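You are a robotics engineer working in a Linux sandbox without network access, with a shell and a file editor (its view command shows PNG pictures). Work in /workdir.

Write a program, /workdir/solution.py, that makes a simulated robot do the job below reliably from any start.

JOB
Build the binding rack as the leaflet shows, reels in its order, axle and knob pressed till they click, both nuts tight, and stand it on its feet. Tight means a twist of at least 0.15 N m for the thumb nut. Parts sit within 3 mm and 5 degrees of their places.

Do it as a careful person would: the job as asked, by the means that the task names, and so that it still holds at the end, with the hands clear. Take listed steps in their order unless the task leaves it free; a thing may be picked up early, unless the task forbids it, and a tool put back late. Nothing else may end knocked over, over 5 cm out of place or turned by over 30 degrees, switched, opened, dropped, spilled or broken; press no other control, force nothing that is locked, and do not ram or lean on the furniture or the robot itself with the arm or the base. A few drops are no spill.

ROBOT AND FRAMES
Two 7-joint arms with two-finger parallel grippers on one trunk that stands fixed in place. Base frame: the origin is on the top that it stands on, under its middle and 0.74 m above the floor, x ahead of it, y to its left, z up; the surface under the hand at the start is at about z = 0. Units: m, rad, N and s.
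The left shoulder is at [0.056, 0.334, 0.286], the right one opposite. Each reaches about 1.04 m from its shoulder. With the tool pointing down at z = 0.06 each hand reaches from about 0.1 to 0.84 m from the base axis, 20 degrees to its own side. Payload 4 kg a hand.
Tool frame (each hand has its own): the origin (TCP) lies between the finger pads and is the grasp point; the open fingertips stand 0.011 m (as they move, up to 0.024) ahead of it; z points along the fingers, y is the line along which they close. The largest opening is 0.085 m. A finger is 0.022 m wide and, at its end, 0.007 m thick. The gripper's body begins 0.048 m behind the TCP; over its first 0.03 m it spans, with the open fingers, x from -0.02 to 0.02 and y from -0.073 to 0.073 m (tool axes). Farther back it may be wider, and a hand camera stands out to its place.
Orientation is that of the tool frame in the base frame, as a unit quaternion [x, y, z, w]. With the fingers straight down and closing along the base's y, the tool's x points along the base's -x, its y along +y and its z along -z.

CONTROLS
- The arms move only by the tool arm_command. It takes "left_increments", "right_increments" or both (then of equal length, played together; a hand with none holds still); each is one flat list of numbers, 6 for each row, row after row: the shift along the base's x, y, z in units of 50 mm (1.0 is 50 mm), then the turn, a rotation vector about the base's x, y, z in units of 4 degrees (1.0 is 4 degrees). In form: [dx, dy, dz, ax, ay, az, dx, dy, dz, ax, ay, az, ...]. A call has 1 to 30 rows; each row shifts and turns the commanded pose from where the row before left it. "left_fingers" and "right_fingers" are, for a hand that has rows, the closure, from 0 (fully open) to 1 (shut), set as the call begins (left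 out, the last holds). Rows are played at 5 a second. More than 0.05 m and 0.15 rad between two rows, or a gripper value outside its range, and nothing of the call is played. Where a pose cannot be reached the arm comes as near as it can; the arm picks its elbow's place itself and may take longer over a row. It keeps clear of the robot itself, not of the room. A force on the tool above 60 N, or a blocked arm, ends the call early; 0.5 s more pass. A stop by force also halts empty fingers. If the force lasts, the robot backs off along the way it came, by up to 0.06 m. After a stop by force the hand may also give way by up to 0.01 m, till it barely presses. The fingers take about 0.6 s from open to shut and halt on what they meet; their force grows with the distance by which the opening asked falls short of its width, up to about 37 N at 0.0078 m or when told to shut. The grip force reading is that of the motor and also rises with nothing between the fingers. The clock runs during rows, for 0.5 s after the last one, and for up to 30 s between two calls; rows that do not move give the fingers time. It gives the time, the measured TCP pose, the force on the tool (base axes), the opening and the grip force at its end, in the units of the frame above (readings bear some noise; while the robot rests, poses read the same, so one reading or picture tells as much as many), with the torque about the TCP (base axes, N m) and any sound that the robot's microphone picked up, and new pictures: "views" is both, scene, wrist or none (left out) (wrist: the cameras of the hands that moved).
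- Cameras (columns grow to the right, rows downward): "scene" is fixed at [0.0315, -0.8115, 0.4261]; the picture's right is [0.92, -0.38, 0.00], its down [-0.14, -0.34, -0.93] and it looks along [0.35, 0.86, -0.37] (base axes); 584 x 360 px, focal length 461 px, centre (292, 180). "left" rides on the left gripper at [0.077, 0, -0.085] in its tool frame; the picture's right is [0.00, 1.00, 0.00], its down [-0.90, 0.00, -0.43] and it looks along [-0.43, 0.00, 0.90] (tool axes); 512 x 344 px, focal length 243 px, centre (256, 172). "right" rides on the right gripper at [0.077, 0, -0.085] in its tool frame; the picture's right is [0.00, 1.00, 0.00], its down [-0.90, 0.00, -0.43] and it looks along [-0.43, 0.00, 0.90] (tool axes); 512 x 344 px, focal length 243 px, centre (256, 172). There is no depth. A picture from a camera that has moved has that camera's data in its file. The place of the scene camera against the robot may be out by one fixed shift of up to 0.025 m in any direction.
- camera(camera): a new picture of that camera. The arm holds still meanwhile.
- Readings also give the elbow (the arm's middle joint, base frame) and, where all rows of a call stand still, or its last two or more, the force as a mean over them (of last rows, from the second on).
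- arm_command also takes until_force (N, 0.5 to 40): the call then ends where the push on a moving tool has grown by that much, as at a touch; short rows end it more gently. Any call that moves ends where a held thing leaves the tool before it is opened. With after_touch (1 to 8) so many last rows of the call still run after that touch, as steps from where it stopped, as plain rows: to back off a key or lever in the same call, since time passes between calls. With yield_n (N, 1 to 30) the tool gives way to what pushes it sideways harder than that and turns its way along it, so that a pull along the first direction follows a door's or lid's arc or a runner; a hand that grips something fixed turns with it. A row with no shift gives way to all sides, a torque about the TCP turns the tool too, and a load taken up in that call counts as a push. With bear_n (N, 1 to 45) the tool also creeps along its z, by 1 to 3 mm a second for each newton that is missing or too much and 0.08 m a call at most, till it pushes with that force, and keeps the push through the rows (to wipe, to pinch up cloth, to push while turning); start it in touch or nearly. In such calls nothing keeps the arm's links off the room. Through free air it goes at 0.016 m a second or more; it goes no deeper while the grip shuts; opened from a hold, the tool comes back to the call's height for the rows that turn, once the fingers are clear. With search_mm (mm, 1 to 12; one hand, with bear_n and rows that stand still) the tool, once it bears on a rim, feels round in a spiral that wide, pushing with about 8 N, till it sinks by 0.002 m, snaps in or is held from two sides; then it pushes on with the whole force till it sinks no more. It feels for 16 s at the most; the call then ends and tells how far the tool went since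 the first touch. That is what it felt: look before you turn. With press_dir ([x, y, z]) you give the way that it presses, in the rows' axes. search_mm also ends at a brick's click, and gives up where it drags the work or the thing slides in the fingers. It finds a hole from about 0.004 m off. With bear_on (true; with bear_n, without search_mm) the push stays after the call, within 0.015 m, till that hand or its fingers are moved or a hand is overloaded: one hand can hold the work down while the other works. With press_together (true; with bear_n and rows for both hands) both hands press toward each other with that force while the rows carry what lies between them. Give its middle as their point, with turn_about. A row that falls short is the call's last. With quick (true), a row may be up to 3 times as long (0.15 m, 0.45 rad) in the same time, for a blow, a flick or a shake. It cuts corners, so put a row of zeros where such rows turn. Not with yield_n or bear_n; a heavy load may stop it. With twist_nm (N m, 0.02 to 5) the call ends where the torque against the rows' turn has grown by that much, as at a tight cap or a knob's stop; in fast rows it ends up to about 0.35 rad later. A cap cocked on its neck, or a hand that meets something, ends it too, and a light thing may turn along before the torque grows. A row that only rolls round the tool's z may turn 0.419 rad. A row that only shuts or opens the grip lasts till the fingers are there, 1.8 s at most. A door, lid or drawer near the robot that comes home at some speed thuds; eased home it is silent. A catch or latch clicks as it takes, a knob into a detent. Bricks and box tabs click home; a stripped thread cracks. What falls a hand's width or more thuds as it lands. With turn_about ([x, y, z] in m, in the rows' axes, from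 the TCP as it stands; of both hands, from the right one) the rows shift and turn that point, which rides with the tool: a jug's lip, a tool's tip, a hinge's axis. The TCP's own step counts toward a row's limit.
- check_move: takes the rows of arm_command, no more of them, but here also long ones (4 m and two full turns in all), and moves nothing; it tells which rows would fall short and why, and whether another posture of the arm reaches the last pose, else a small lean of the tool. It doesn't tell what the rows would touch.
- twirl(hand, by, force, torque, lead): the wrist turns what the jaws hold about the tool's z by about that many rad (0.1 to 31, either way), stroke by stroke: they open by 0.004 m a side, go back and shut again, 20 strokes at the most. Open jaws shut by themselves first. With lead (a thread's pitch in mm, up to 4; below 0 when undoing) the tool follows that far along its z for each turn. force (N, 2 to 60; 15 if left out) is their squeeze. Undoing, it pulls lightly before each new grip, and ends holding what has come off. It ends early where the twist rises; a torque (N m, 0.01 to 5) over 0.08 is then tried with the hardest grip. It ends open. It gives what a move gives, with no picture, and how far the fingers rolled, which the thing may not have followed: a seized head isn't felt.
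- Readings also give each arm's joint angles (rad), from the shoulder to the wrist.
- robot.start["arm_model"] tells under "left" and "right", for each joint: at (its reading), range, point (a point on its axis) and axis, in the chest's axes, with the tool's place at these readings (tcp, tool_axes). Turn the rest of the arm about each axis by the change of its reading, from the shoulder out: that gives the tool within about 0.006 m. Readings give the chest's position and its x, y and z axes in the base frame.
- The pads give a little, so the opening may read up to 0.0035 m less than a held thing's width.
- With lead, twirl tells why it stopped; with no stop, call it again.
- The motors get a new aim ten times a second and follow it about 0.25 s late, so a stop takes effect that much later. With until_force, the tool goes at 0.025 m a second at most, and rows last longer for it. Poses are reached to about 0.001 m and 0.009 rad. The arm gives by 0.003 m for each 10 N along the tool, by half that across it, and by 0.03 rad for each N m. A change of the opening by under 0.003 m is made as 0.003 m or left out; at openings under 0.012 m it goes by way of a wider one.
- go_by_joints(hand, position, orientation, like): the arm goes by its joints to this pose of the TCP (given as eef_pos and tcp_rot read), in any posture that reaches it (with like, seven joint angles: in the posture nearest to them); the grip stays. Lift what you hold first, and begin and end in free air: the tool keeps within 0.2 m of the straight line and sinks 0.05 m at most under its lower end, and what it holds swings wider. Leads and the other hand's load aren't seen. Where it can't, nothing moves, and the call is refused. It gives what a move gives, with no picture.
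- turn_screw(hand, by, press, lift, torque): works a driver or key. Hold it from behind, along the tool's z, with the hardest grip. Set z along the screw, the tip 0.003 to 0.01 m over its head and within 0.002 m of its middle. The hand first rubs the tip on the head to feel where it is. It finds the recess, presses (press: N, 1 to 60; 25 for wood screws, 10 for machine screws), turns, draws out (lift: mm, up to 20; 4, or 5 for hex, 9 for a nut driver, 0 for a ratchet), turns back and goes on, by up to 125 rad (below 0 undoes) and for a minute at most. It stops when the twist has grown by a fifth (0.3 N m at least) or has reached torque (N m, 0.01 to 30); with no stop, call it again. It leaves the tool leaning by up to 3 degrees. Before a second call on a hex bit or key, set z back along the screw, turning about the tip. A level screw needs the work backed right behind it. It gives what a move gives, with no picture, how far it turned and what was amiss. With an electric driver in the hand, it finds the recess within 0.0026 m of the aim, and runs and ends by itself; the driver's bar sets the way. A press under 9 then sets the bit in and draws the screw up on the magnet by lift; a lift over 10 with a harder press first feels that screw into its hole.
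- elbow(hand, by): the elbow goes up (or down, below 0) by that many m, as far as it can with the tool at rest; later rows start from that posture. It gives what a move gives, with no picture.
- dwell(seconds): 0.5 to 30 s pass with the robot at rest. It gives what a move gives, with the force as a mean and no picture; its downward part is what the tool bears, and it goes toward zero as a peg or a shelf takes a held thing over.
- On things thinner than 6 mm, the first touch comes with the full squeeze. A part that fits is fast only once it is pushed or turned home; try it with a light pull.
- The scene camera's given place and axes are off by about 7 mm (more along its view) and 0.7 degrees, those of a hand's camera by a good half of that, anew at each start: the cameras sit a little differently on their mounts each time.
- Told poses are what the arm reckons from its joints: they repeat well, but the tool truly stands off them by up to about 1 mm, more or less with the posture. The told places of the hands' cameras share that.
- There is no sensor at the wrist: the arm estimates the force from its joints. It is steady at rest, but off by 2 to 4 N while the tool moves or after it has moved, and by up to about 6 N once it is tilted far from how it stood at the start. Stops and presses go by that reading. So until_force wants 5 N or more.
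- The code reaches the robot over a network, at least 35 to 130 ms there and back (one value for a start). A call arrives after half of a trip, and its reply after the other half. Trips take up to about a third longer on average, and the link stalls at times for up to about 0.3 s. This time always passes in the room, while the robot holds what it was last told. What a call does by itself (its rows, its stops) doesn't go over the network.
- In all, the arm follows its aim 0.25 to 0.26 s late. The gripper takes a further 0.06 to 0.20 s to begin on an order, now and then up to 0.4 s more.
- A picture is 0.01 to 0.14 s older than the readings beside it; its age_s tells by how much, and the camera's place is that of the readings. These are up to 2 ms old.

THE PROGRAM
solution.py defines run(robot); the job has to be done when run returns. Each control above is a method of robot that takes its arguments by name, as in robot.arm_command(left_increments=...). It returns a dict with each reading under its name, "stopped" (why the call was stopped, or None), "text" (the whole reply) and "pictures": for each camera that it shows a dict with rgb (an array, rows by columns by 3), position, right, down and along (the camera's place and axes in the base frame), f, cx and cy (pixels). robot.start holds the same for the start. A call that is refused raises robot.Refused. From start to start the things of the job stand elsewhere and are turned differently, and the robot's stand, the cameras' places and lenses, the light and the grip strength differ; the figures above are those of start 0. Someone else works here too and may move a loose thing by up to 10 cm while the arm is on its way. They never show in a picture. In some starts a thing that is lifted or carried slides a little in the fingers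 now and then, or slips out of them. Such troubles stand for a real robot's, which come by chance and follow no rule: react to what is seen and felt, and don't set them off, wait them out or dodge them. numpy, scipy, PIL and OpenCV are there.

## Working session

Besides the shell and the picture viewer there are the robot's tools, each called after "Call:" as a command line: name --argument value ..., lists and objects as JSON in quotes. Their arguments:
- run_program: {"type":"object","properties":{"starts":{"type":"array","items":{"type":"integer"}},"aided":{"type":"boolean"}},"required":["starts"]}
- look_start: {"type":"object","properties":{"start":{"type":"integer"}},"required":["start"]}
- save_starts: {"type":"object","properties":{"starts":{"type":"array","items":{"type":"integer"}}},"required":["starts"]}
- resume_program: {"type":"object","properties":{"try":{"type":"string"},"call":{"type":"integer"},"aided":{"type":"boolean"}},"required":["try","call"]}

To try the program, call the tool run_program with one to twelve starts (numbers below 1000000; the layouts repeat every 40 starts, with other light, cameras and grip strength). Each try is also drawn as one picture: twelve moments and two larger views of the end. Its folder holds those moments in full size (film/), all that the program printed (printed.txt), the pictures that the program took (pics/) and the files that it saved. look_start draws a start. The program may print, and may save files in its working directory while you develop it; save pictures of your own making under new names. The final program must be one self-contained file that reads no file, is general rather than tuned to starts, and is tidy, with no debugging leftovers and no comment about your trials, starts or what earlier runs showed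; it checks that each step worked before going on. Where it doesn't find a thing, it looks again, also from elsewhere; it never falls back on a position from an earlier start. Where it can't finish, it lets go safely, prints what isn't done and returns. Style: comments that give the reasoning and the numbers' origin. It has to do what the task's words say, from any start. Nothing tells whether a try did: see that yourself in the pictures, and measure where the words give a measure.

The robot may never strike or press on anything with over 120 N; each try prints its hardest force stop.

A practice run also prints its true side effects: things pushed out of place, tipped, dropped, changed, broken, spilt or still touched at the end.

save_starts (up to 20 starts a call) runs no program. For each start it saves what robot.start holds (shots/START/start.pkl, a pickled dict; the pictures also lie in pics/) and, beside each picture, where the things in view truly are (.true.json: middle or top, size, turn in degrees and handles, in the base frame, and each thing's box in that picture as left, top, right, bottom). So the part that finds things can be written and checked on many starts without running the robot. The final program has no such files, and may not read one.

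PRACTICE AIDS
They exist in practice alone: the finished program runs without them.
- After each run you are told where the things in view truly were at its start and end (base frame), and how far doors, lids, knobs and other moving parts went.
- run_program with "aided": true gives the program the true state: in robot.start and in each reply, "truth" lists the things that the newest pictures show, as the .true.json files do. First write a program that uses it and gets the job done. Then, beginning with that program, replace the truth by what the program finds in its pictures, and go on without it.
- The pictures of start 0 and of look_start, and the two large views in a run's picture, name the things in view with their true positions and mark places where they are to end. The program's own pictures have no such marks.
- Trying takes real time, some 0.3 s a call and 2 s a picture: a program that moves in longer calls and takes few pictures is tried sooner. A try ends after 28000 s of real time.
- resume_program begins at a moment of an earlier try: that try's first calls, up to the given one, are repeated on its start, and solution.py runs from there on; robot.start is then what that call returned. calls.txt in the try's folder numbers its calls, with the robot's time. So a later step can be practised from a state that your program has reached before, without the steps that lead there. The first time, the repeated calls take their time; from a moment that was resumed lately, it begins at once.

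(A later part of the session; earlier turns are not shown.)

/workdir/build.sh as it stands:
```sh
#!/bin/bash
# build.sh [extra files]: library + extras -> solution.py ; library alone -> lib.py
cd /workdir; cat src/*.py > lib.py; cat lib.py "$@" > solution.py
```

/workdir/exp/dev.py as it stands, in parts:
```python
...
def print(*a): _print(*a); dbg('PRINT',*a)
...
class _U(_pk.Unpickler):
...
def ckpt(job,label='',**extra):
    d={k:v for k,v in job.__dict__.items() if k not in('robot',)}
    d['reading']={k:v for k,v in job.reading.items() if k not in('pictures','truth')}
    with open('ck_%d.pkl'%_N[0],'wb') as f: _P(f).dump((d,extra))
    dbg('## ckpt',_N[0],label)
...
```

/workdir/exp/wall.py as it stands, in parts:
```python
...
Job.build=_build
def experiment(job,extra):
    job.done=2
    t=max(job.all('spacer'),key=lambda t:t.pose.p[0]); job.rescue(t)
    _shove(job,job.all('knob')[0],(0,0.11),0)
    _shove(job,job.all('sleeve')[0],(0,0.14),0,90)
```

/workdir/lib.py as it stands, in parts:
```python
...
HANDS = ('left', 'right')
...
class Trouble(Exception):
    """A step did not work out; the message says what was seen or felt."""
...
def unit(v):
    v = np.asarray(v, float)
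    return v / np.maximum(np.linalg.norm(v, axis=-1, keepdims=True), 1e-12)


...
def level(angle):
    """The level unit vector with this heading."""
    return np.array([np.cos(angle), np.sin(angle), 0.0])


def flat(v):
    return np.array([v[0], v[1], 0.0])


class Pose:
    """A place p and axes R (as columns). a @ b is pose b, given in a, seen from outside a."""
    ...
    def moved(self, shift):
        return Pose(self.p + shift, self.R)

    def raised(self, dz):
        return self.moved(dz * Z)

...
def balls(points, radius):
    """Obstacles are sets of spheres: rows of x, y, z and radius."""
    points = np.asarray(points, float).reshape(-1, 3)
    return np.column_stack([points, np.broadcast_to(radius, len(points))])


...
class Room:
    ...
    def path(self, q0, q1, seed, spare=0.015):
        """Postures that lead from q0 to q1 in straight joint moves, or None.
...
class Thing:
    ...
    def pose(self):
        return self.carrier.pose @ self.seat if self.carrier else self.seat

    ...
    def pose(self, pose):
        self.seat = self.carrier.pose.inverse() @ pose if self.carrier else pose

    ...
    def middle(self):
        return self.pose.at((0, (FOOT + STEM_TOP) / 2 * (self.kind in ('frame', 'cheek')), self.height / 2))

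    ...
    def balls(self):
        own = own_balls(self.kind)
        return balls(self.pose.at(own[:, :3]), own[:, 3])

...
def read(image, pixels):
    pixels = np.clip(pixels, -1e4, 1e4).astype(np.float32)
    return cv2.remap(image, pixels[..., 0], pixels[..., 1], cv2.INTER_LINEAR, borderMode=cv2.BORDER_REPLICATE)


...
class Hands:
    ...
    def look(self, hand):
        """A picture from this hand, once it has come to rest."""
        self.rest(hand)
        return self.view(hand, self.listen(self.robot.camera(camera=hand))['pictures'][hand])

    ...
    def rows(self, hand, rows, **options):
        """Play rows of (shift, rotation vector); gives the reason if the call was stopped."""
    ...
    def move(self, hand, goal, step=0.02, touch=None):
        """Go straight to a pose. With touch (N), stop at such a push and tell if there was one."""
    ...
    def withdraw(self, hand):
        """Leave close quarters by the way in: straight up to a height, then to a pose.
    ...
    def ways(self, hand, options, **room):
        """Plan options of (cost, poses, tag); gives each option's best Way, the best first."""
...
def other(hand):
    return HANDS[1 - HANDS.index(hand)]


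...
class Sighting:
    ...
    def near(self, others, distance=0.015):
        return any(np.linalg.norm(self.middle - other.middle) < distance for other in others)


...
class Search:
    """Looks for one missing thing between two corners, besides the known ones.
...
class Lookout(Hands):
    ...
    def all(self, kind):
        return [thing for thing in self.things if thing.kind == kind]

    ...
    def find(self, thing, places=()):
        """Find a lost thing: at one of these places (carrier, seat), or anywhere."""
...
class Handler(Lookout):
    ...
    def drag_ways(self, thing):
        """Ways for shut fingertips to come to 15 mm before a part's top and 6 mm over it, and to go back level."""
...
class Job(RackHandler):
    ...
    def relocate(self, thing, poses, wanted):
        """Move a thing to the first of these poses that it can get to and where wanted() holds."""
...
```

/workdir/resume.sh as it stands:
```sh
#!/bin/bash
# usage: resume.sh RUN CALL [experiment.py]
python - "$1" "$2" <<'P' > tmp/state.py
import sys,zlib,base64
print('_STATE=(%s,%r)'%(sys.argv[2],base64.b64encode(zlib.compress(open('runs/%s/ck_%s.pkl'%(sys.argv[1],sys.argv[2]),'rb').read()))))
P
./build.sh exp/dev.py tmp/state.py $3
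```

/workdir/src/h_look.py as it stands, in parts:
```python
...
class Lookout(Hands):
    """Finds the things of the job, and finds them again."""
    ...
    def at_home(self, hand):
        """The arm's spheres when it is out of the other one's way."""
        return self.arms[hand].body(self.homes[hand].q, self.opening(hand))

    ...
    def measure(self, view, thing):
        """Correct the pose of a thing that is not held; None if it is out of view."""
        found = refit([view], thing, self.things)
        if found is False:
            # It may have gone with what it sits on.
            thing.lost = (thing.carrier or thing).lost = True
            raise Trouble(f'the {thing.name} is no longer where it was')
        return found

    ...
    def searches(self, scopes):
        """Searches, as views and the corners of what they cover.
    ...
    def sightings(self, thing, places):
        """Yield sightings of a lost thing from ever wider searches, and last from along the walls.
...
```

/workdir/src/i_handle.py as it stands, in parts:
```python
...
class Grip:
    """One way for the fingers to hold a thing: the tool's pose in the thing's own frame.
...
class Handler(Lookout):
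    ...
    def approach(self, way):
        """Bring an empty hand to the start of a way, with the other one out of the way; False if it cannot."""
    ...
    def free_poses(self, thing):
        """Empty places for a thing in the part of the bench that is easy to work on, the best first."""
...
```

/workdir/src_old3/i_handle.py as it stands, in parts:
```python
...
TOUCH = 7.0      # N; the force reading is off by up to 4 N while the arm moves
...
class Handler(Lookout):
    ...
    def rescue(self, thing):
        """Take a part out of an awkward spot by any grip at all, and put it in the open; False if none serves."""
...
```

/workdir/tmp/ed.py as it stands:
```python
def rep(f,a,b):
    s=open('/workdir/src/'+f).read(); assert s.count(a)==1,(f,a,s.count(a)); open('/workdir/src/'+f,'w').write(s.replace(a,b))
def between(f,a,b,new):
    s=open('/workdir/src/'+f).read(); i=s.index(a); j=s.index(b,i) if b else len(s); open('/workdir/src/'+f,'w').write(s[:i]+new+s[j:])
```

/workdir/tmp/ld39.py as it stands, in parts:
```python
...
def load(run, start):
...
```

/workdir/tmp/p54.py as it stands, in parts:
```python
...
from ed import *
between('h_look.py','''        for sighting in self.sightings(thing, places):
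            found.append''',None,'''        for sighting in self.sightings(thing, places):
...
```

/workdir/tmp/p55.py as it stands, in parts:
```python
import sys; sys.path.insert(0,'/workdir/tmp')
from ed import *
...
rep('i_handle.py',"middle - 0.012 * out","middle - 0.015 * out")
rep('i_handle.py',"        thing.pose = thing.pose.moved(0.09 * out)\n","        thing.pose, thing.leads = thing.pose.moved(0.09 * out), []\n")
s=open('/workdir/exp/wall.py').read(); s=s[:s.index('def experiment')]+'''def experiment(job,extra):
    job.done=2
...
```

```bash
cd /workdir && d=$(ls -d runs/04*_start436 | tail -1); echo $d; grep -v -E "^ +[0-9]+ t" $d/dev.txt | grep -v -E "OFF|measure_hold|screw_pl" | cut -c1-130 | head -50; grep -A16 "== rescue" $d/dev.txt | grep -E "arm_c" | cut -c1-130
```

```text
runs/049_start436
== rescue spacer [0.7381 0.6383 0.005 ] 0
    rescue -> False cpu 0
== take knob [0.1406 0.0617 0.    ] left lean 0 side 165 cost 0.80
    measure v158 knob True 31/1.00 31/1.00 31/1.00 moved [ 1.3 -0.5 -0. ] turn [-0. -0.  0.] 
    measure v161 knob True 31/1.00 31/1.00 31/1.00 moved [ 0.2  0.  -0. ] turn [-0. -0.  0.] est-true [0.  0.2 0. ] tilt 0
## ckpt 168 lower 2
== bring left knob None [0.615 0.53  0.   ] [0. 0. 1.]
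    lower -> knob off seat [0.1 0.2 0. ] cpu 0
## ckpt 188 shoved knob
== find knob [0.515 0.53  0.   ] 0
    sightings v193 3 size 0.34  cpu 6
    sightings v202 3 size 0.62 0.92 [0.738 0.53  0.01 ] t0 cpu 1
    sightings v212 3 size 0.18 0.96 [0.738 0.531 0.01 ] t0 cpu 1
    find -> [0.7378 0.5309 0.01  ] tilt 0  None  cpu 9
== rescue knob [0.7378 0.5309 0.01  ] 0
== take knob [0.7378 0.5309 0.    ] left lean 35 side 178 cost 2.27
    measure v226 knob True 31/0.97 31/0.97 31/0.97 moved [-0.1  0.4 -0. ] turn [-0. -0.  0.] 
    measure v229 knob True 31/1.00 31/1.00 31/1.00 moved [ 0.5 -0.3 -0. ] turn [-0.  0.  0.] 
== put_down left knob
243 REFUSED go_by_joints it found no way there; nothing moved
## ckpt 246 lower 2
== bring left knob None [ 0.36  -0.     0.004] [0. 0. 1.]
    lower -> knob off seat [-0.7 -0.5 -3.6] cpu 0
== find knob [ 0.36  -0.     0.004] 0
    sightings v264 3 size 0.34 1.00 [ 0.357 -0.001  0.01 ] t0 cpu 1
    find -> [ 0.3568 -0.0007  0.01  ] tilt 0  None  cpu 2
    rescue -> True cpu 4
## ckpt 270 lower 2
Traceback (most recent call last):
  File "solution.py", line 2121, in lower
    self.bring(hand, place)
    ~~~~~~~~~~^^^^^^^^^^^^^
  File "solution.py", line 2950, in g
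    if before: dbg('==',name,*before(self,*a,**k))
                              ~~~~~~^^^^^^^^^^^^^
  File "solution.py", line 2969, in <lambda>
    _trace(Handler,'bring',lambda s,h,pl:(h,s.held[h].name,pl.carrier and pl.carrier.name,pl.pose.p,pl.pose.R[:,2].round(1)))
                                            ~~~~~~^^^
KeyError: None

PRINT EXC KeyError: None
real 236 s, cpu 15 s
  159 t326 r79 arm_c l 7  [0.1412 0.0617 0.0747] F [-0.5  0.4  1.6] w 0.0389  
  162 t328 r80 arm_c l 4  [0.142  0.0617 0.0405] F [-1.5  1.8  0.4] w 0.0389  
  163 t330 r81 arm_c l 5 {'until_force': 10.0} [0.1419 0.0604 0.0298] F [-0.5  1.7  0.8] w 0.0389  
  164 t331 r82 arm_c l 3  [0.1425 0.0614 0.0289] F [0.3 1.9 1. ] w 0.0389  
  166 t333 r83 arm_c l 1 {'left_fingers': 1.0} [0.1424 0.0614 0.0292] F [0.1 1.7 1.1] w 0.0261  
  167 t335 r85 arm_c l 6  [0.1425 0.0614 0.0745] F [-0.9  1.5  1.1] w 0.0261  
  168 t337 r86 arm_c l 7  [0.1399 0.0611 0.159 ] F [-1.3  1.1  0.5] w 0.0261  
  222 t463 r177 arm_c l 1 {'left_fingers': 0.6} [0.6459 0.5049 0.1134] F [-0.6  2.4  0.5] w 0.034  
  227 t473 r183 arm_c l 7  [0.7216 0.5317 0.0731] F [ 1.2 -0.9  0.7] w 0.034  
  230 t476 r184 arm_c l 4  [0.7229 0.532  0.0396] F [ 0.3  0.8 -0.9] w 0.034  
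  231 t477 r185 arm_c l 5 {'until_force': 10.0} [0.7229 0.531  0.0281] F [0.5 1.1 0.6] w 0.034  
  232 t478 r186 arm_c l 3  [0.7229 0.5315 0.0292] F [1.3 0.4 0.2] w 0.034  
  234 t480 r187 arm_c l 2  [0.7224 0.531  0.0278] F [ 0.6 -0.7  0.4] w 0.034  
  236 t482 r188 arm_c l 1 {'left_fingers': 1.0} [0.7224 0.531  0.0278] F [ 0.6 -0.6  0.5] w 0.0251  
  237 t484 r190 arm_c l 6  [0.7223 0.5313 0.0732] F [ 0.4 -0.6  2.5] w 0.0251  
  238 t486 r192 arm_c l 7  [0.6937 0.5323 0.1582] F [ 0.9 -1.   1.6] w 0.0251  
```

```bash
cd /workdir && cp final_v2.py solution.py && cat > tmp/c49.py <<'E'
import os,sys,pickle
os.chdir('/workdir/runs/x436'); sys.path.insert(0,'/workdir')
import lib
from lib import *
exec(open('/workdir/exp/dev.py').read(),lib.__dict__)
d,_=lib._U(open('/workdir/runs/048_start436/ck_155.pkl','rb')).load()
job=Job.__new__(Job); job.__dict__.update(d)
t=max(job.all('spacer'),key=lambda t:t.pose.p[0]); print(job.corner,t.middle)
print(next(job.drag_ways(t),None))
job.things=[x for x in job.things if x.kind!='sleeve']
w=next(job.drag_ways(t),None); print('no sleeves',w and (w.cost,np.degrees(w.tag.lean)))
E
./py tmp/c49.py
```

```text
[0.745 0.64 ] [0.7381 0.6383 0.005 ]
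None
no sleeves (np.float64(0.04243087758901845), np.float64(-65.0))
```

```bash
cd /workdir && for L in "-55, -60, -65" "-55, -58, -65" "-50, -57, -65"; do sed -i -E "s/range\(0, 360, 15\), \([-0-9, ]+\)\):/range(0, 360, 15), ($L)):/" src/i_handle.py; ./build.sh; echo $L; ./py tmp/c49.py; done; cp final_v2.py solution.py; diff src_old8/i_handle.py src/i_handle.py
```

```text
-55, -60, -65
[0.745 0.64 ] [0.7381 0.6383 0.005 ]
<lib.Way object at 0x7fc1aa6b7610>
no sleeves (np.float64(0.004622890622167891), np.float64(-59.99999999999999))
-55, -58, -65
[0.745 0.64 ] [0.7381 0.6383 0.005 ]
<lib.Way object at 0x7f3b2d09f610>
no sleeves (np.float64(0.04243087758901845), np.float64(-65.0))
-50, -57, -65
[0.745 0.64 ] [0.7381 0.6383 0.005 ]
None
no sleeves (np.float64(0.04243087758901845), np.float64(-65.0))
193c193
<         thing.askew, thing.mishaps = False, 0
---
>         thing.askew, thing.mishaps, thing.leads = False, 0, []
351a352,385
> 
>     def drag_ways(self, thing):
>         """Ways for shut fingertips to come to 15 mm before a part's top and 6 mm over it, and to go back level."""
>         top, options = (thing.balls() @ (0, 0, 1, 1)).max(), []
>         for side, lean in itertools.product(range(0, 360, 15), (-50, -57, -65)):
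>             out = -level(np.radians(side))
>             # Pads that stay 7 mm short of its middle do not reach past it.
>             grip = Grip(thing.kind, lean, flat(thing.middle) + (0.015 + 0.007) * out, side, 0.001, top + 0.005)
>             grip.opening, end = 0, grip.pose.moved(0.08 * out)
>             options.append((-20 * (self.corner - end.p[:2]).min(), [end.raised(0.06), grip.pose, end], grip))
>         ways = [way for hand in HANDS for way in self.ways(
>             hand, options, opening=0, mate=thing, others=self.at_home(other(hand)))]
>         return filter(self.leads_to, sorted(ways, key=lambda way: way.cost)[:6])
> 
>     def drag(self, thing):
>         """Pull a part away from the wall by pressing on its top; False if the fingers cannot get there."""
>         way = next(filter(self.approach, self.drag_ways(thing)), None)
>         if not way:
>             return False
>         hand, (start, near, end), middle = way.hand, way.poses, thing.middle
>         self.measure(self.look(hand), thing)
>         self.way_out[hand] = 0, near.p[2] + 0.01, start
>         out = unit(end.p - near.p)
>         self.move(hand, near.moved(0.01 * out))
>         # The fingers' ends are thinner than the planner takes them to be, so the rest goes by touch.
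>         if self.move(hand, near.moved(thing.middle - middle - 0.015 * out), step=0.003, touch=TOUCH):
>             self.move(hand, self.pose(hand).moved(0.002 * out))
>         self.move(hand, self.pose(hand).raised(-0.011), step=0.002, touch=TOUCH)
>         # Aiming 1.5 mm lower keeps up a push of about 6 N.
>         self.rows(hand, [[0, 0, -0.0015, 0, 0, 0]] + [[*0.005 * out, 0, 0, 0]] * 18)
>         thing.pose, thing.leads = thing.pose.moved(0.09 * out), []
>         self.withdraw(hand)
>         self.find(thing)
>         return True
```

```bash
cd /workdir && sed -i -E "s/range\(0, 360, 15\), \([-0-9, ]+\)\):/range(0, 360, 15), (-55, -60, -65)):/" src/i_handle.py && python3 - <<'E'
s=open('/workdir/exp/wall.py').read(); s=s[:s.index('def experiment')]+'''def _push(job,thing,side,low,length,back=0.04):
    d=level(np.radians(side)); gs=[Grip(thing.kind,l,flat(thing.middle)-back*d,side,0.001,low) for l in (-65,-58,-50,-42,-20,-1)]
    for g in gs: g.opening=0
    way=min([w for h in HANDS for w in job.ways(h,[(k,[g.pose.raised(0.05),g.pose,g.pose.moved(0.03*d)],g) for k,g in enumerate(gs)],opening=0,without=thing)],key=lambda w:w.cost); g=way.tag
    assert job.approach(way); h=way.hand
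    job.move(h,g.pose); job.move(h,g.pose.moved(length*d),step=0.006,touch=7)
    job.move(h,job.pose(h).moved(-0.03*d)); job.move(h,way.poses[0])
def experiment(job,extra):
    t=max(job.all('spacer'),key=lambda t:t.pose.p[0]); job.rescue(t)
    job.relocate(t,job.free_poses(t)[:6],lambda:True)
    s=job.all('sleeve')[0]
    assert job.relocate(s,[Pose((0.56,0.54,0))],lambda:True)
    _push(job,s,0,0.07,0.05); job.find(s); ckpt(job,'toppled')
    _push(job,s,90,0.003,0.2); s.pose=s.pose.moved(0.08*Y); job.find(s); ckpt(job,'shoved')
    job.rescue(s)
'''
open('/workdir/exp/wall.py','w').write(s)
E
./resume.sh 049_start436 270 exp/wall.py
```

```text
(no output)
```

Call:
resume_program --try "049_start436" --call 270 --aided true

```text
refused: call: 1 to 269 in that try
```

```bash
cd /workdir && d=$(ls -d runs/0*_start436 | tail -1); echo $d; grep -v -E "^ +[0-9]+ t" $d/dev.txt | grep -v -E "OFF|measure_hold|screw_pl" | cut -c1-130 | head -50; grep -A12 "== rescue" $d/dev.txt | grep -E "arm_c" | cut -c1-130
```

```text
runs/049_start436
== rescue spacer [0.7381 0.6383 0.005 ] 0
    rescue -> False cpu 0
== take knob [0.1406 0.0617 0.    ] left lean 0 side 165 cost 0.80
    measure v158 knob True 31/1.00 31/1.00 31/1.00 moved [ 1.3 -0.5 -0. ] turn [-0. -0.  0.] 
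    measure v161 knob True 31/1.00 31/1.00 31/1.00 moved [ 0.2  0.  -0. ] turn [-0. -0.  0.] est-true [0.  0.2 0. ] tilt 0
## ckpt 168 lower 2
== bring left knob None [0.615 0.53  0.   ] [0. 0. 1.]
    lower -> knob off seat [0.1 0.2 0. ] cpu 0
## ckpt 188 shoved knob
== find knob [0.515 0.53  0.   ] 0
    sightings v193 3 size 0.34  cpu 6
    sightings v202 3 size 0.62 0.92 [0.738 0.53  0.01 ] t0 cpu 1
    sightings v212 3 size 0.18 0.96 [0.738 0.531 0.01 ] t0 cpu 1
    find -> [0.7378 0.5309 0.01  ] tilt 0  None  cpu 9
== rescue knob [0.7378 0.5309 0.01  ] 0
== take knob [0.7378 0.5309 0.    ] left lean 35 side 178 cost 2.27
    measure v226 knob True 31/0.97 31/0.97 31/0.97 moved [-0.1  0.4 -0. ] turn [-0. -0.  0.] 
    measure v229 knob True 31/1.00 31/1.00 31/1.00 moved [ 0.5 -0.3 -0. ] turn [-0.  0.  0.] 
== put_down left knob
243 REFUSED go_by_joints it found no way there; nothing moved
## ckpt 246 lower 2
== bring left knob None [ 0.36  -0.     0.004] [0. 0. 1.]
    lower -> knob off seat [-0.7 -0.5 -3.6] cpu 0
== find knob [ 0.36  -0.     0.004] 0
    sightings v264 3 size 0.34 1.00 [ 0.357 -0.001  0.01 ] t0 cpu 1
    find -> [ 0.3568 -0.0007  0.01  ] tilt 0  None  cpu 2
    rescue -> True cpu 4
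## ckpt 270 lower 2
Traceback (most recent call last):
  File "solution.py", line 2121, in lower
    self.bring(hand, place)
    ~~~~~~~~~~^^^^^^^^^^^^^
  File "solution.py", line 2950, in g
    if before: dbg('==',name,*before(self,*a,**k))
                              ~~~~~~^^^^^^^^^^^^^
  File "solution.py", line 2969, in <lambda>
    _trace(Handler,'bring',lambda s,h,pl:(h,s.held[h].name,pl.carrier and pl.carrier.name,pl.pose.p,pl.pose.R[:,2].round(1)))
                                            ~~~~~~^^^
KeyError: None

PRINT EXC KeyError: None
real 236 s, cpu 15 s
  159 t326 r79 arm_c l 7  [0.1412 0.0617 0.0747] F [-0.5  0.4  1.6] w 0.0389  
  162 t328 r80 arm_c l 4  [0.142  0.0617 0.0405] F [-1.5  1.8  0.4] w 0.0389  
  163 t330 r81 arm_c l 5 {'until_force': 10.0} [0.1419 0.0604 0.0298] F [-0.5  1.7  0.8] w 0.0389  
  164 t331 r82 arm_c l 3  [0.1425 0.0614 0.0289] F [0.3 1.9 1. ] w 0.0389  
  166 t333 r83 arm_c l 1 {'left_fingers': 1.0} [0.1424 0.0614 0.0292] F [0.1 1.7 1.1] w 0.0261  
  167 t335 r85 arm_c l 6  [0.1425 0.0614 0.0745] F [-0.9  1.5  1.1] w 0.0261  
  168 t337 r86 arm_c l 7  [0.1399 0.0611 0.159 ] F [-1.3  1.1  0.5] w 0.0261  
  222 t463 r177 arm_c l 1 {'left_fingers': 0.6} [0.6459 0.5049 0.1134] F [-0.6  2.4  0.5] w 0.034  
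  227 t473 r183 arm_c l 7  [0.7216 0.5317 0.0731] F [ 1.2 -0.9  0.7] w 0.034  
  230 t476 r184 arm_c l 4  [0.7229 0.532  0.0396] F [ 0.3  0.8 -0.9] w 0.034  
  231 t477 r185 arm_c l 5 {'until_force': 10.0} [0.7229 0.531  0.0281] F [0.5 1.1 0.6] w 0.034  
  232 t478 r186 arm_c l 3  [0.7229 0.5315 0.0292] F [1.3 0.4 0.2] w 0.034  
  234 t480 r187 arm_c l 2  [0.7224 0.531  0.0278] F [ 0.6 -0.7  0.4] w 0.034  
  236 t482 r188 arm_c l 1 {'left_fingers': 1.0} [0.7224 0.531  0.0278] F [ 0.6 -0.6  0.5] w 0.0251  
```

Call:
resume_program --try "049_start436" --call 269 --aided true

```text
start 436: the program ran to its end; ended at 1541 s after 425 calls; force stops 0; side effects: none; picture: runs/050_start436/film.png
truly, at the start (base frame, m): rack frame middle [0.292, 0.136, 0.107], turned -177.0 degrees; spacer ring middle [0.441, -0.065, 0.005], turned -138.0 degrees; binding reel middle [0.212, -0.162, 0.015], turned -17.0 degrees; spacer ring middle [0.47, -0.204, 0.005], turned 45.0 degrees; binding reel middle [0.415, -0.279, 0.015], turned -12.0 degrees; spacer ring middle [0.408, 0.211, 0.005], turned 88.0 degrees; binding reel middle [0.4, -0.19, 0.015], turned 119.0 degrees; spacer ring middle [0.459, 0.041, 0.005], turned -110.0 degrees; binding reel middle [0.215, -0.259, 0.015], turned 26.0 degrees; rail sleeve middle [0.507, 0.376, 0.06], turned -96.0 degrees; rail sleeve middle [0.502, 0.326, 0.06], turned -96.0 degrees; rail sleeve middle [0.498, 0.276, 0.06], turned -96.0 degrees; rail sleeve middle [0.493, 0.226, 0.06], turned -96.0 degrees; end cheek middle [0.16, 0.524, 0.007], turned -14.0 degrees; reel axle middle [0.513, 0.428, 0.11], turned -96.0 degrees; rail holder middle [0.503, 0.328, 0.02], turned -96.0 degrees
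truly, at the end (base frame, m): rack frame middle [0.291, 0.137, 0.107], turned -177.0 degrees; spacer ring middle [0.441, -0.065, 0.005], turned -138.0 degrees; binding reel middle [0.212, -0.162, 0.015], turned -17.0 degrees; spacer ring middle [0.47, -0.204, 0.005], turned 45.0 degrees; binding reel middle [0.415, -0.279, 0.015], turned -12.0 degrees; spacer ring middle [0.28, 0.001, 0.005], turned -82.0 degrees; binding reel middle [0.4, -0.19, 0.015], turned 119.0 degrees; binding reel middle [0.215, -0.259, 0.015], turned 26.0 degrees; rail sleeve middle [0.592, 0.641, 0.009], turned 90.0 degrees; rail sleeve middle [0.502, 0.326, 0.06], turned -96.0 degrees; rail sleeve middle [0.497, 0.276, 0.06], turned -96.0 degrees; rail sleeve middle [0.493, 0.226, 0.06], turned -96.0 degrees; end cheek middle [0.16, 0.524, 0.007], turned -14.0 degrees; reel axle middle [0.292, 0.104, 0.108], turned -147.0 degrees; axle knob middle [0.358, -0.001, 0.01], turned -106.0 degrees; rack leaflet middle [0.609, -0.071, 0.133], turned -90.0 degrees
```

```bash
cd /workdir && d=$(ls -d runs/0*_start436 | tail -1); echo $d; grep -v -E "^ +[0-9]+ t" $d/dev.txt | grep -v -E "OFF|measure|screw_pl|ckpt|lower" | cut -c1-120 | head -40; grep -A12 "== rescue" $d/dev.txt | grep -E "arm_c" | cut -c1-110; cp final_v2.py solution.py
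```

```text
runs/050_start436
== rescue spacer [0.7381 0.6383 0.005 ] 1
== find spacer [ 0.6744  0.5762 -0.    ] 0
    sightings v290 2 size 0.24 1.00 [0.675 0.578 0.005] t0 cpu 0
    find -> [0.6745 0.5782 0.005 ] tilt 0  None est-true [ 0.5  0.2 -0. ] tilt 0 cpu 1
    rescue -> True cpu 1
== take spacer [ 0.6745  0.5782 -0.    ] left lean 38 side -135 cost 0.89
== bring left spacer None [ 0.28 -0.    0.  ] [0. 0. 1.]
== take sleeve [0.5063 0.3754 0.016 ] left lean 0 side -66 cost 0.37
== bring left sleeve None [0.56 0.54 0.  ] [0. 0. 1.]
== find sleeve [0.56 0.54 0.  ] 0
    sightings v371 3 size 0.34 0.94 [0.608 0.554 0.009] t90 cpu 1
    find -> [0.6079 0.554  0.009 ] tilt 90  None est-true [-0.1 -0.  -0. ] tilt 90 cpu 1
== find sleeve [0.6497 0.646  0.009 ] 0
    sightings v392 3 size 0.30 0.80 [0.591 0.639 0.009] t90 cpu 2
    sightings v404 3 size 0.18 0.74 [0.591 0.639 0.009] t90 cpu 2
    sightings v417 3 size 0.53 0.86 [0.591 0.638 0.009] t90 cpu 4
    sightings v430 8 size 1.17 0.63 [-0.03  -0.079  0.044] t73 A | 0.49 [-0.003  0.086  0.074] t44 A cpu 8
    sightings v457 3 size 0.18  cpu 2
    sightings v472 3 size 0.18  cpu 2
    sightings v482 3 size 0.33 0.81 [0.592 0.642 0.009] t90 cpu 3
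    sightings v491 3 size 0.44  cpu 3
    sightings v501 3 size 0.44 0.48 [0.648 0.149 0.009] t90 cpu 3
    sightings v515 3 size 0.18  cpu 2
    sightings v532 3 size 0.42  cpu 3
    find -> [0.5914 0.6386 0.009 ] tilt 90  None est-true [-0.6 -2.4 -0. ] tilt 90 cpu 42
== rescue sleeve [0.5914 0.6386 0.009 ] 0
== find sleeve [0.6346 0.5492 0.009 ] 0
    sightings v561 3 size 0.32 0.82 [0.592 0.642 0.009] t90 cpu 3
    sightings v571 3 size 0.18 0.72 [0.591 0.639 0.009] t90 | 0.48 [0.608 0.639 0.009] t90 cpu 2
    sightings v584 3 size 0.55 0.83 [0.592 0.642 0.009] t90 cpu 3
    sightings v597 8 size 1.17 0.69 [-0.065  0.134  0.009] t90 cpu 8
    sightings v624 3 size 0.18  cpu 2
    sightings v635 3 size 0.33 0.89 [0.592 0.642 0.009] t90 | 0.46 [0.524 0.334 0.06 ] t0 A cpu 3
    sightings v644 3 size 0.18  cpu 3
    sightings v653 3 size 0.44  cpu 3
    sightings v663 3 size 0.44 0.49 [0.655 0.15  0.009] t90 cpu 3
    sightings v676 3 size 0.18  cpu 2
    sightings v688 3 size 0.42  cpu 3
    find -> [0.5914 0.6386 0.009 ] tilt 90  None est-true [-0.6 -2.4 -0. ] tilt 90 cpu 41
    rescue -> True cpu 42
  273 t542 r147 arm_c l 1 {'left_fingers': 1.0} [0.2367 0.5066 0.4499] F [ 0.5 -1.  -0.6] w 0.0  
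  278 t555 r157 arm_c l 7  [0.7072 0.6076 0.0372] F [ 0.4 -1.7  1.1] w 0.0  
  279 t558 r159 arm_c l 11 {'until_force': 7.0} [0.7245 0.6263 0.0382] F [-0.2 -0.8 -0.3] w 0.0  
  280 t560 r161 arm_c l 8 {'until_force': 7.0} [0.7248 0.6263 0.0309] F [-0.9 -1.3  4.5] w 0.0  
  281 t564 r167 arm_c l 19  [0.6632 0.5651 0.0307] F [1.6 0.4 5.6] w 0.0  
  282 t566 r169 arm_c l 1 {'left_fingers': 0.94} [0.6631 0.5651 0.0312] F [ 0.8 -1.3 -0.3] w 0.005  
  283 t567 r170 arm_c l 4  [0.6609 0.5634 0.0429] F [-0.8 -1.  -0.9] w 0.005  
  541 t1167 r583 arm_c l 1 {'left_fingers': 1.0} [0.2367 0.5068 0.4501] F [1.2 2.5 2. ] w 0.0  
  547 t1181 r594 arm_c l 7  [0.5911 0.5946 0.0446] F [ 1.3 -1.5 -0.2] w 0.0  
  548 t1184 r596 arm_c l 11 {'until_force': 7.0} [0.5915 0.6198 0.0461] F [ 2.  -1.1 -0.8] w 0.0  
  549 t1186 r597 arm_c l 8 {'until_force': 7.0} [0.5915 0.6196 0.0358] F [ 1.8 -1.   0.3] w 0.0  
  550 t1190 r600 arm_c l 19  [0.5915 0.5295 0.034 ] F [2.1 0.8 0.5] w 0.0  
  551 t1191 r601 arm_c l 1 {'left_fingers': 0.94} [0.5915 0.5298 0.0339] F [2.1 0.8 0.6] w 0.0059  
  552 t1193 r602 arm_c l 4  [0.5912 0.5293 0.0553] F [1.9 1.7 1.5] w 0.0059  
```

```bash
cd /workdir && cat > tmp/p56.py <<'E'
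import sys; sys.path.insert(0,'/workdir/tmp')
from ed import *
between('i_handle.py','    def drag_ways(',None,'''    def drag_ways(self, thing):
        """Ways for shut fingertips to come to 22 mm before a part's middle and 6 mm over it, and to go back level."""
        top, options = (thing.balls() @ (0, 0, 1, 1)).max(), []
        for side, (cost, lean) in itertools.product(range(0, 360, 15), enumerate((-65, -60, -55))):
            out = -level(np.radians(side))
            grip = Grip(thing.kind, lean, flat(thing.middle) + 0.022 * out, side, 0.001, top + 0.005)
            grip.opening, end = 0, grip.pose.moved(0.08 * out)
            options.append((cost - 20 * (self.corner - end.p[:2]).min(), [end.raised(0.06), grip.pose, end], grip))
        ways = [way for hand in HANDS for way in self.ways(
            hand, options, opening=0, mate=thing, others=self.at_home(other(hand)))]
        return filter(self.leads_to, sorted(ways, key=lambda way: way.cost)[:6])

    def drag(self, thing):
        """Pull a part away from the wall by pressing on its top; False if the fingers cannot get there."""
        way = next(filter(self.approach, self.drag_ways(thing)), None)
        if not way:
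            return False
        hand, (start, near, end), middle = way.hand, way.poses, thing.middle
        self.measure(self.look(hand), thing)
        self.way_out[hand] = 0, near.p[2] + 0.01, start
        out = unit(end.p - near.p)
        self.move(hand, near.moved(0.01 * out))
        # The fingers' ends are thinner than the planner takes them to be, so the rest goes by
        # touch. Over a flat top they need not reach past the part; a round one has to be
        # pressed behind its crest.
        over = near.moved(thing.middle - middle - (0.026 if thing.fallen else 0.015) * out)
        if self.move(hand, over, step=0.003, touch=TOUCH):
            self.move(hand, self.pose(hand).moved(0.001 * out))
        self.move(hand, self.pose(hand).raised(-0.011), step=0.002, touch=TOUCH)
        # Aiming 1.5 mm lower keeps up a push of about 6 N.
        self.rows(hand, [[0, 0, -0.0015, 0, 0, 0]] + [[*0.005 * out, 0, 0, 0]] * 18)
        thing.pose = thing.pose.moved(0.09 * out)
        self.withdraw(hand)
        self.find(thing)
        return True


''')
rep('h_look.py','''            raise Trouble(f'the {thing.name} is no longer where it was')
''','''            raise Trouble(f'the {thing.name} is no longer where it was')
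''')
rep('i_handle.py',"        thing.pose = thing.pose.moved(0.09 * out)\n","        thing.pose, thing.leads = thing.pose.moved(0.09 * out), []\n")
E
./py tmp/p56.py; grep "ckpt.*shoved" runs/050_start436/dev.txt; cat > exp/w50.py <<'E'
def experiment(job,extra):
    s=job.all('sleeve')[0]
    for _ in range(3):
        if s.middle[1]>0.62: job.rescue(s)
def _s(self,thing,places):
    for views,low,high in self.searches([(np.append(thing.middle[:2],0.02),0.34,0.25)]):
        yield from Search(views,low,high,thing,[t for t in self.things if not t.lost],self.fixtures).sightings(places)[:1]
Lookout.sightings=_s
E
n=$(grep "ckpt.*shoved" runs/050_start436/dev.txt | awk '{print $3}'); ./resume.sh 050_start436 $n exp/w50.py; sed -n "$((n-2)),$((n+1))p" runs/050_start436/calls.txt
```

```text
## ckpt 539 shoved
537 1154.6 s arm_command
538 1154.7 s camera
539 1165.4 s go_by_joints
540 1166.8 s arm_command
```

```bash
cd /workdir && ls && cat build.sh resume.sh && diff -r src_old8 src | head -400
```

```text
build.sh
chk.sh
ctx.sh
dsum.py
exp
final_v1.py
final_v2.py
lib.py
mock.py
off.py
pics
py
resume.sh
runs
shots
solution.py
src
src_old1
src_old2
src_old3
src_old4
src_old5
src_old6
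src_old7
src_old8
start0
summ.py
tmp
tools.py
#!/bin/bash
# build.sh [extra files]: library + extras -> solution.py ; library alone -> lib.py
cd /workdir; cat src/*.py > lib.py; cat lib.py "$@" > solution.py
#!/bin/bash
# usage: resume.sh RUN CALL [experiment.py]
python - "$1" "$2" <<'P' > tmp/state.py
import sys,zlib,base64
print('_STATE=(%s,%r)'%(sys.argv[2],base64.b64encode(zlib.compress(open('runs/%s/ck_%s.pkl'%(sys.argv[1],sys.argv[2]),'rb').read()))))
P
./build.sh exp/dev.py tmp/state.py $3
diff -r src_old8/b_arm.py src/b_arm.py
170a171,172
>         # The hand keeps 15 mm off the walls, unless a mate lies closer and so shows that there is room.
>         self.farthest = (mates[:, :2] + mates[:, 3:] - 0.004).max(0, initial=0).clip(corner - 0.015, corner + 0.005)
188,189c190
<             clear = np.minimum(clear, np.minimum(
<                 above, (self.corner - middle[:, :2] - spread[:, :2]).min(1) - 0.015))
---
>             clear = np.minimum(clear, np.minimum(above, (self.farthest - middle[:, :2] - spread[:, :2]).min(1)))
diff -r src_old8/c_things.py src/c_things.py
99a100
>         self.leads = []              # where it has been sighted since it was last taken
diff -r src_old8/h_look.py src/h_look.py
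7a8,9
> # Points along the walls, where rolling parts end up, counted from the corner.
> WALL_SPOTS = [(0.48, 0.1), (0.12, 0.12), (0.1, 0.55), (0.1, 0.97)]
108c110
<         """Views of a point from headings that lie at least 60 degrees apart."""
---
>         """Views of a point from headings that lie 60 degrees apart or, where there is no room for that, 30."""
110c112
<         for hand in self.free_hands(point):
---
>         for apart, hand in itertools.product((1.0, 0.5), self.free_hands(point)):
118c120
<                          if all(abs(wrap(option[1][0].yaw - view.tool.yaw)) > 1 for view in views)]
---
>                          if all(abs(wrap(option[1][0].yaw - view.tool.yaw)) > apart for view in views)]
126,127c128,129
<     def searches(self, point, scopes):
<         """Searches round a point, as views and the corners of what they cover.
---
>     def searches(self, scopes):
>         """Searches, as views and the corners of what they cover.
129c131,132
<         A scope is how far off the cameras stand and how far the search reaches, or None for the whole bench.
---
>         A scope is a point, how far off it the cameras stand and how far the search reaches,
>         or None for the whole bench.
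134c137
<                 distance, reach = scope
---
>                 point, distance, reach = scope
146c149
<         """Yield sightings of a lost thing from ever wider searches.
---
>         """Yield sightings of a lost thing from ever wider searches, and last from along the walls.
150,151c153,154
<         def search(point, scopes, hints=()):
<             for views, low, high in self.searches(point, scopes):
---
>         def search(scopes, hints=()):
>             for views, low, high in self.searches(scopes):
157c160,162
<         for wide, sightings in enumerate(search(last, [(0.34, 0.17), (0.5, 0.4), None])):
---
>         walls = sorted((np.append(self.corner - spot, 0) for spot in WALL_SPOTS), key=lambda p: np.linalg.norm(p - last))
>         scopes = [(last, 0.34, 0.17), (last, 0.5, 0.4), None] + [(spot, 0.38, 0.22) for spot in walls]
>         for wide, sightings in enumerate(search(scopes)):
163c168
<                     yield from next(search(far.middle, [close], [far] * (not far.carrier)))[:1]
---
>                     yield from next(search([(far.middle, *close)], [far] * (not far.carrier)))[:1]
180c185
<         thing.lost, found = True, []
---
>         thing.lost, found, small = True, {}, thing.kind in Search.LOOKS
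183,184c188,193
<             found.append(sighting)
<             if sighting.score > least_share(thing) + 0.17:
---
>             # Nooks can pass for a small part, above all for a tilted one. So a place counts
>             # for less each time that it has come to nothing.
>             trust = sighting.score ** (1 + sum(sighting.near([lead], 0.1) for lead in thing.leads))
>             # Of doubtful sightings, those near its last place are likelier.
>             found[sighting] = trust - 0.2 * np.linalg.norm(flat(sighting.middle - thing.middle))
>             if trust > least_share(thing) + 0.17 + 0.08 * (small and sighting.askew):
186,187c195
<         # Of doubtful sightings, those near its last place are likelier.
<         best = max(found, key=lambda one: one.score - 0.2 * np.linalg.norm(flat(one.middle - thing.middle)), default=None)
---
>         best = max(found, key=found.get, default=None)
189a198,199
>         if small and not best.carrier:
>             thing.leads.append(best)
diff -r src_old8/i_handle.py src/i_handle.py
193c193
<         thing.askew, thing.mishaps = False, 0
---
>         thing.askew, thing.mishaps, thing.leads = False, 0, []
351a352,387
> 
>     def drag_ways(self, thing):
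>         """Ways for shut fingertips to come to 22 mm before a part's middle and 6 mm over it, and to go back level."""
>         top, options = (thing.balls() @ (0, 0, 1, 1)).max(), []
>         for side, (cost, lean) in itertools.product(range(0, 360, 15), enumerate((-65, -60, -55))):
>             out = -level(np.radians(side))
>             grip = Grip(thing.kind, lean, flat(thing.middle) + 0.022 * out, side, 0.001, top + 0.005)
>             grip.opening, end = 0, grip.pose.moved(0.08 * out)
>             options.append((cost - 20 * (self.corner - end.p[:2]).min(), [end.raised(0.06), grip.pose, end], grip))
>         ways = [way for hand in HANDS for way in self.ways(
>             hand, options, opening=0, mate=thing, others=self.at_home(other(hand)))]
>         return filter(self.leads_to, sorted(ways, key=lambda way: way.cost)[:6])
> 
>     def drag(self, thing):
>         """Pull a part away from the wall by pressing on its top; False if the fingers cannot get there."""
>         way = next(filter(self.approach, self.drag_ways(thing)), None)
>         if not way:
>             return False
>         hand, (start, near, end), middle = way.hand, way.poses, thing.middle
>         self.measure(self.look(hand), thing)
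>         self.way_out[hand] = 0, near.p[2] + 0.01, start
>         out = unit(end.p - near.p)
>         self.move(hand, near.moved(0.01 * out))
>         # The fingers' ends are thinner than the planner takes them to be, so the rest goes by
>         # touch. Over a flat top they need not reach past the part; a round one has to be
>         # pressed behind its crest.
>         over = near.moved(thing.middle - middle - (0.026 if thing.fallen else 0.015) * out)
>         if self.move(hand, over, step=0.003, touch=TOUCH):
>             self.move(hand, self.pose(hand).moved(0.001 * out))
>         self.move(hand, self.pose(hand).raised(-0.011), step=0.002, touch=TOUCH)
>         # Aiming 1.5 mm lower keeps up a push of about 6 N.
>         self.rows(hand, [[0, 0, -0.0015, 0, 0, 0]] + [[*0.005 * out, 0, 0, 0]] * 18)
>         thing.pose, thing.leads = thing.pose.moved(0.09 * out), []
>         self.withdraw(hand)
>         self.find(thing)
>         return True
diff -r src_old8/k_job.py src/k_job.py
137c137
<         """Take a part out of an awkward spot, and put it in the open; False if no grip serves."""
---
>         """Take a part out of an awkward spot, and put it in the open; False if nothing serves."""
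150c150,151
<         return bool(hand)
---
>             return True
>         return thing.kind in TURNED and (thing.middle[:2] > self.corner - 0.08).any() and self.drag(thing)
```

Call:
resume_program --try "050_start436" --call 538 --aided true

```text
start 436: the program ran to its end; ended at 1339 s after 80 calls; force stops 0; side effects: none; picture: runs/051_start436/film.png
truly, at the start (base frame, m): rack frame middle [0.292, 0.136, 0.107], turned -177.0 degrees; spacer ring middle [0.441, -0.065, 0.005], turned -138.0 degrees; binding reel middle [0.212, -0.162, 0.015], turned -17.0 degrees; spacer ring middle [0.47, -0.204, 0.005], turned 45.0 degrees; binding reel middle [0.415, -0.279, 0.015], turned -12.0 degrees; spacer ring middle [0.408, 0.211, 0.005], turned 88.0 degrees; binding reel middle [0.4, -0.19, 0.015], turned 119.0 degrees; spacer ring middle [0.459, 0.041, 0.005], turned -110.0 degrees; binding reel middle [0.215, -0.259, 0.015], turned 26.0 degrees; rail sleeve middle [0.507, 0.376, 0.06], turned -96.0 degrees; rail sleeve middle [0.502, 0.326, 0.06], turned -96.0 degrees; rail sleeve middle [0.498, 0.276, 0.06], turned -96.0 degrees; rail sleeve middle [0.493, 0.226, 0.06], turned -96.0 degrees; end cheek middle [0.16, 0.524, 0.007], turned -14.0 degrees; reel axle middle [0.513, 0.428, 0.11], turned -96.0 degrees; rail holder middle [0.503, 0.328, 0.02], turned -96.0 degrees
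truly, at the end (base frame, m): rack frame middle [0.291, 0.137, 0.107], turned -177.0 degrees; spacer ring middle [0.441, -0.065, 0.005], turned -138.0 degrees; binding reel middle [0.212, -0.162, 0.015], turned -17.0 degrees; spacer ring middle [0.47, -0.204, 0.005], turned 45.0 degrees; binding reel middle [0.415, -0.279, 0.015], turned -12.0 degrees; spacer ring middle [0.28, 0.001, 0.005], turned -82.0 degrees; binding reel middle [0.4, -0.19, 0.015], turned 119.0 degrees; spacer ring middle [0.292, 0.104, 0.022], turned -107.0 degrees; binding reel middle [0.215, -0.259, 0.015], turned 26.0 degrees; spacer ring middle [0.245, -0.088, 0.005], turned 6.0 degrees; rail sleeve middle [0.597, 0.607, 0.009], turned 90.0 degrees; rail sleeve middle [0.502, 0.326, 0.06], turned -96.0 degrees; rail sleeve middle [0.497, 0.276, 0.06], turned -96.0 degrees; rail sleeve middle [0.493, 0.226, 0.06], turned -96.0 degrees; end cheek middle [0.16, 0.524, 0.007], turned -14.0 degrees; reel axle middle [0.292, 0.104, 0.108], turned -147.0 degrees
```

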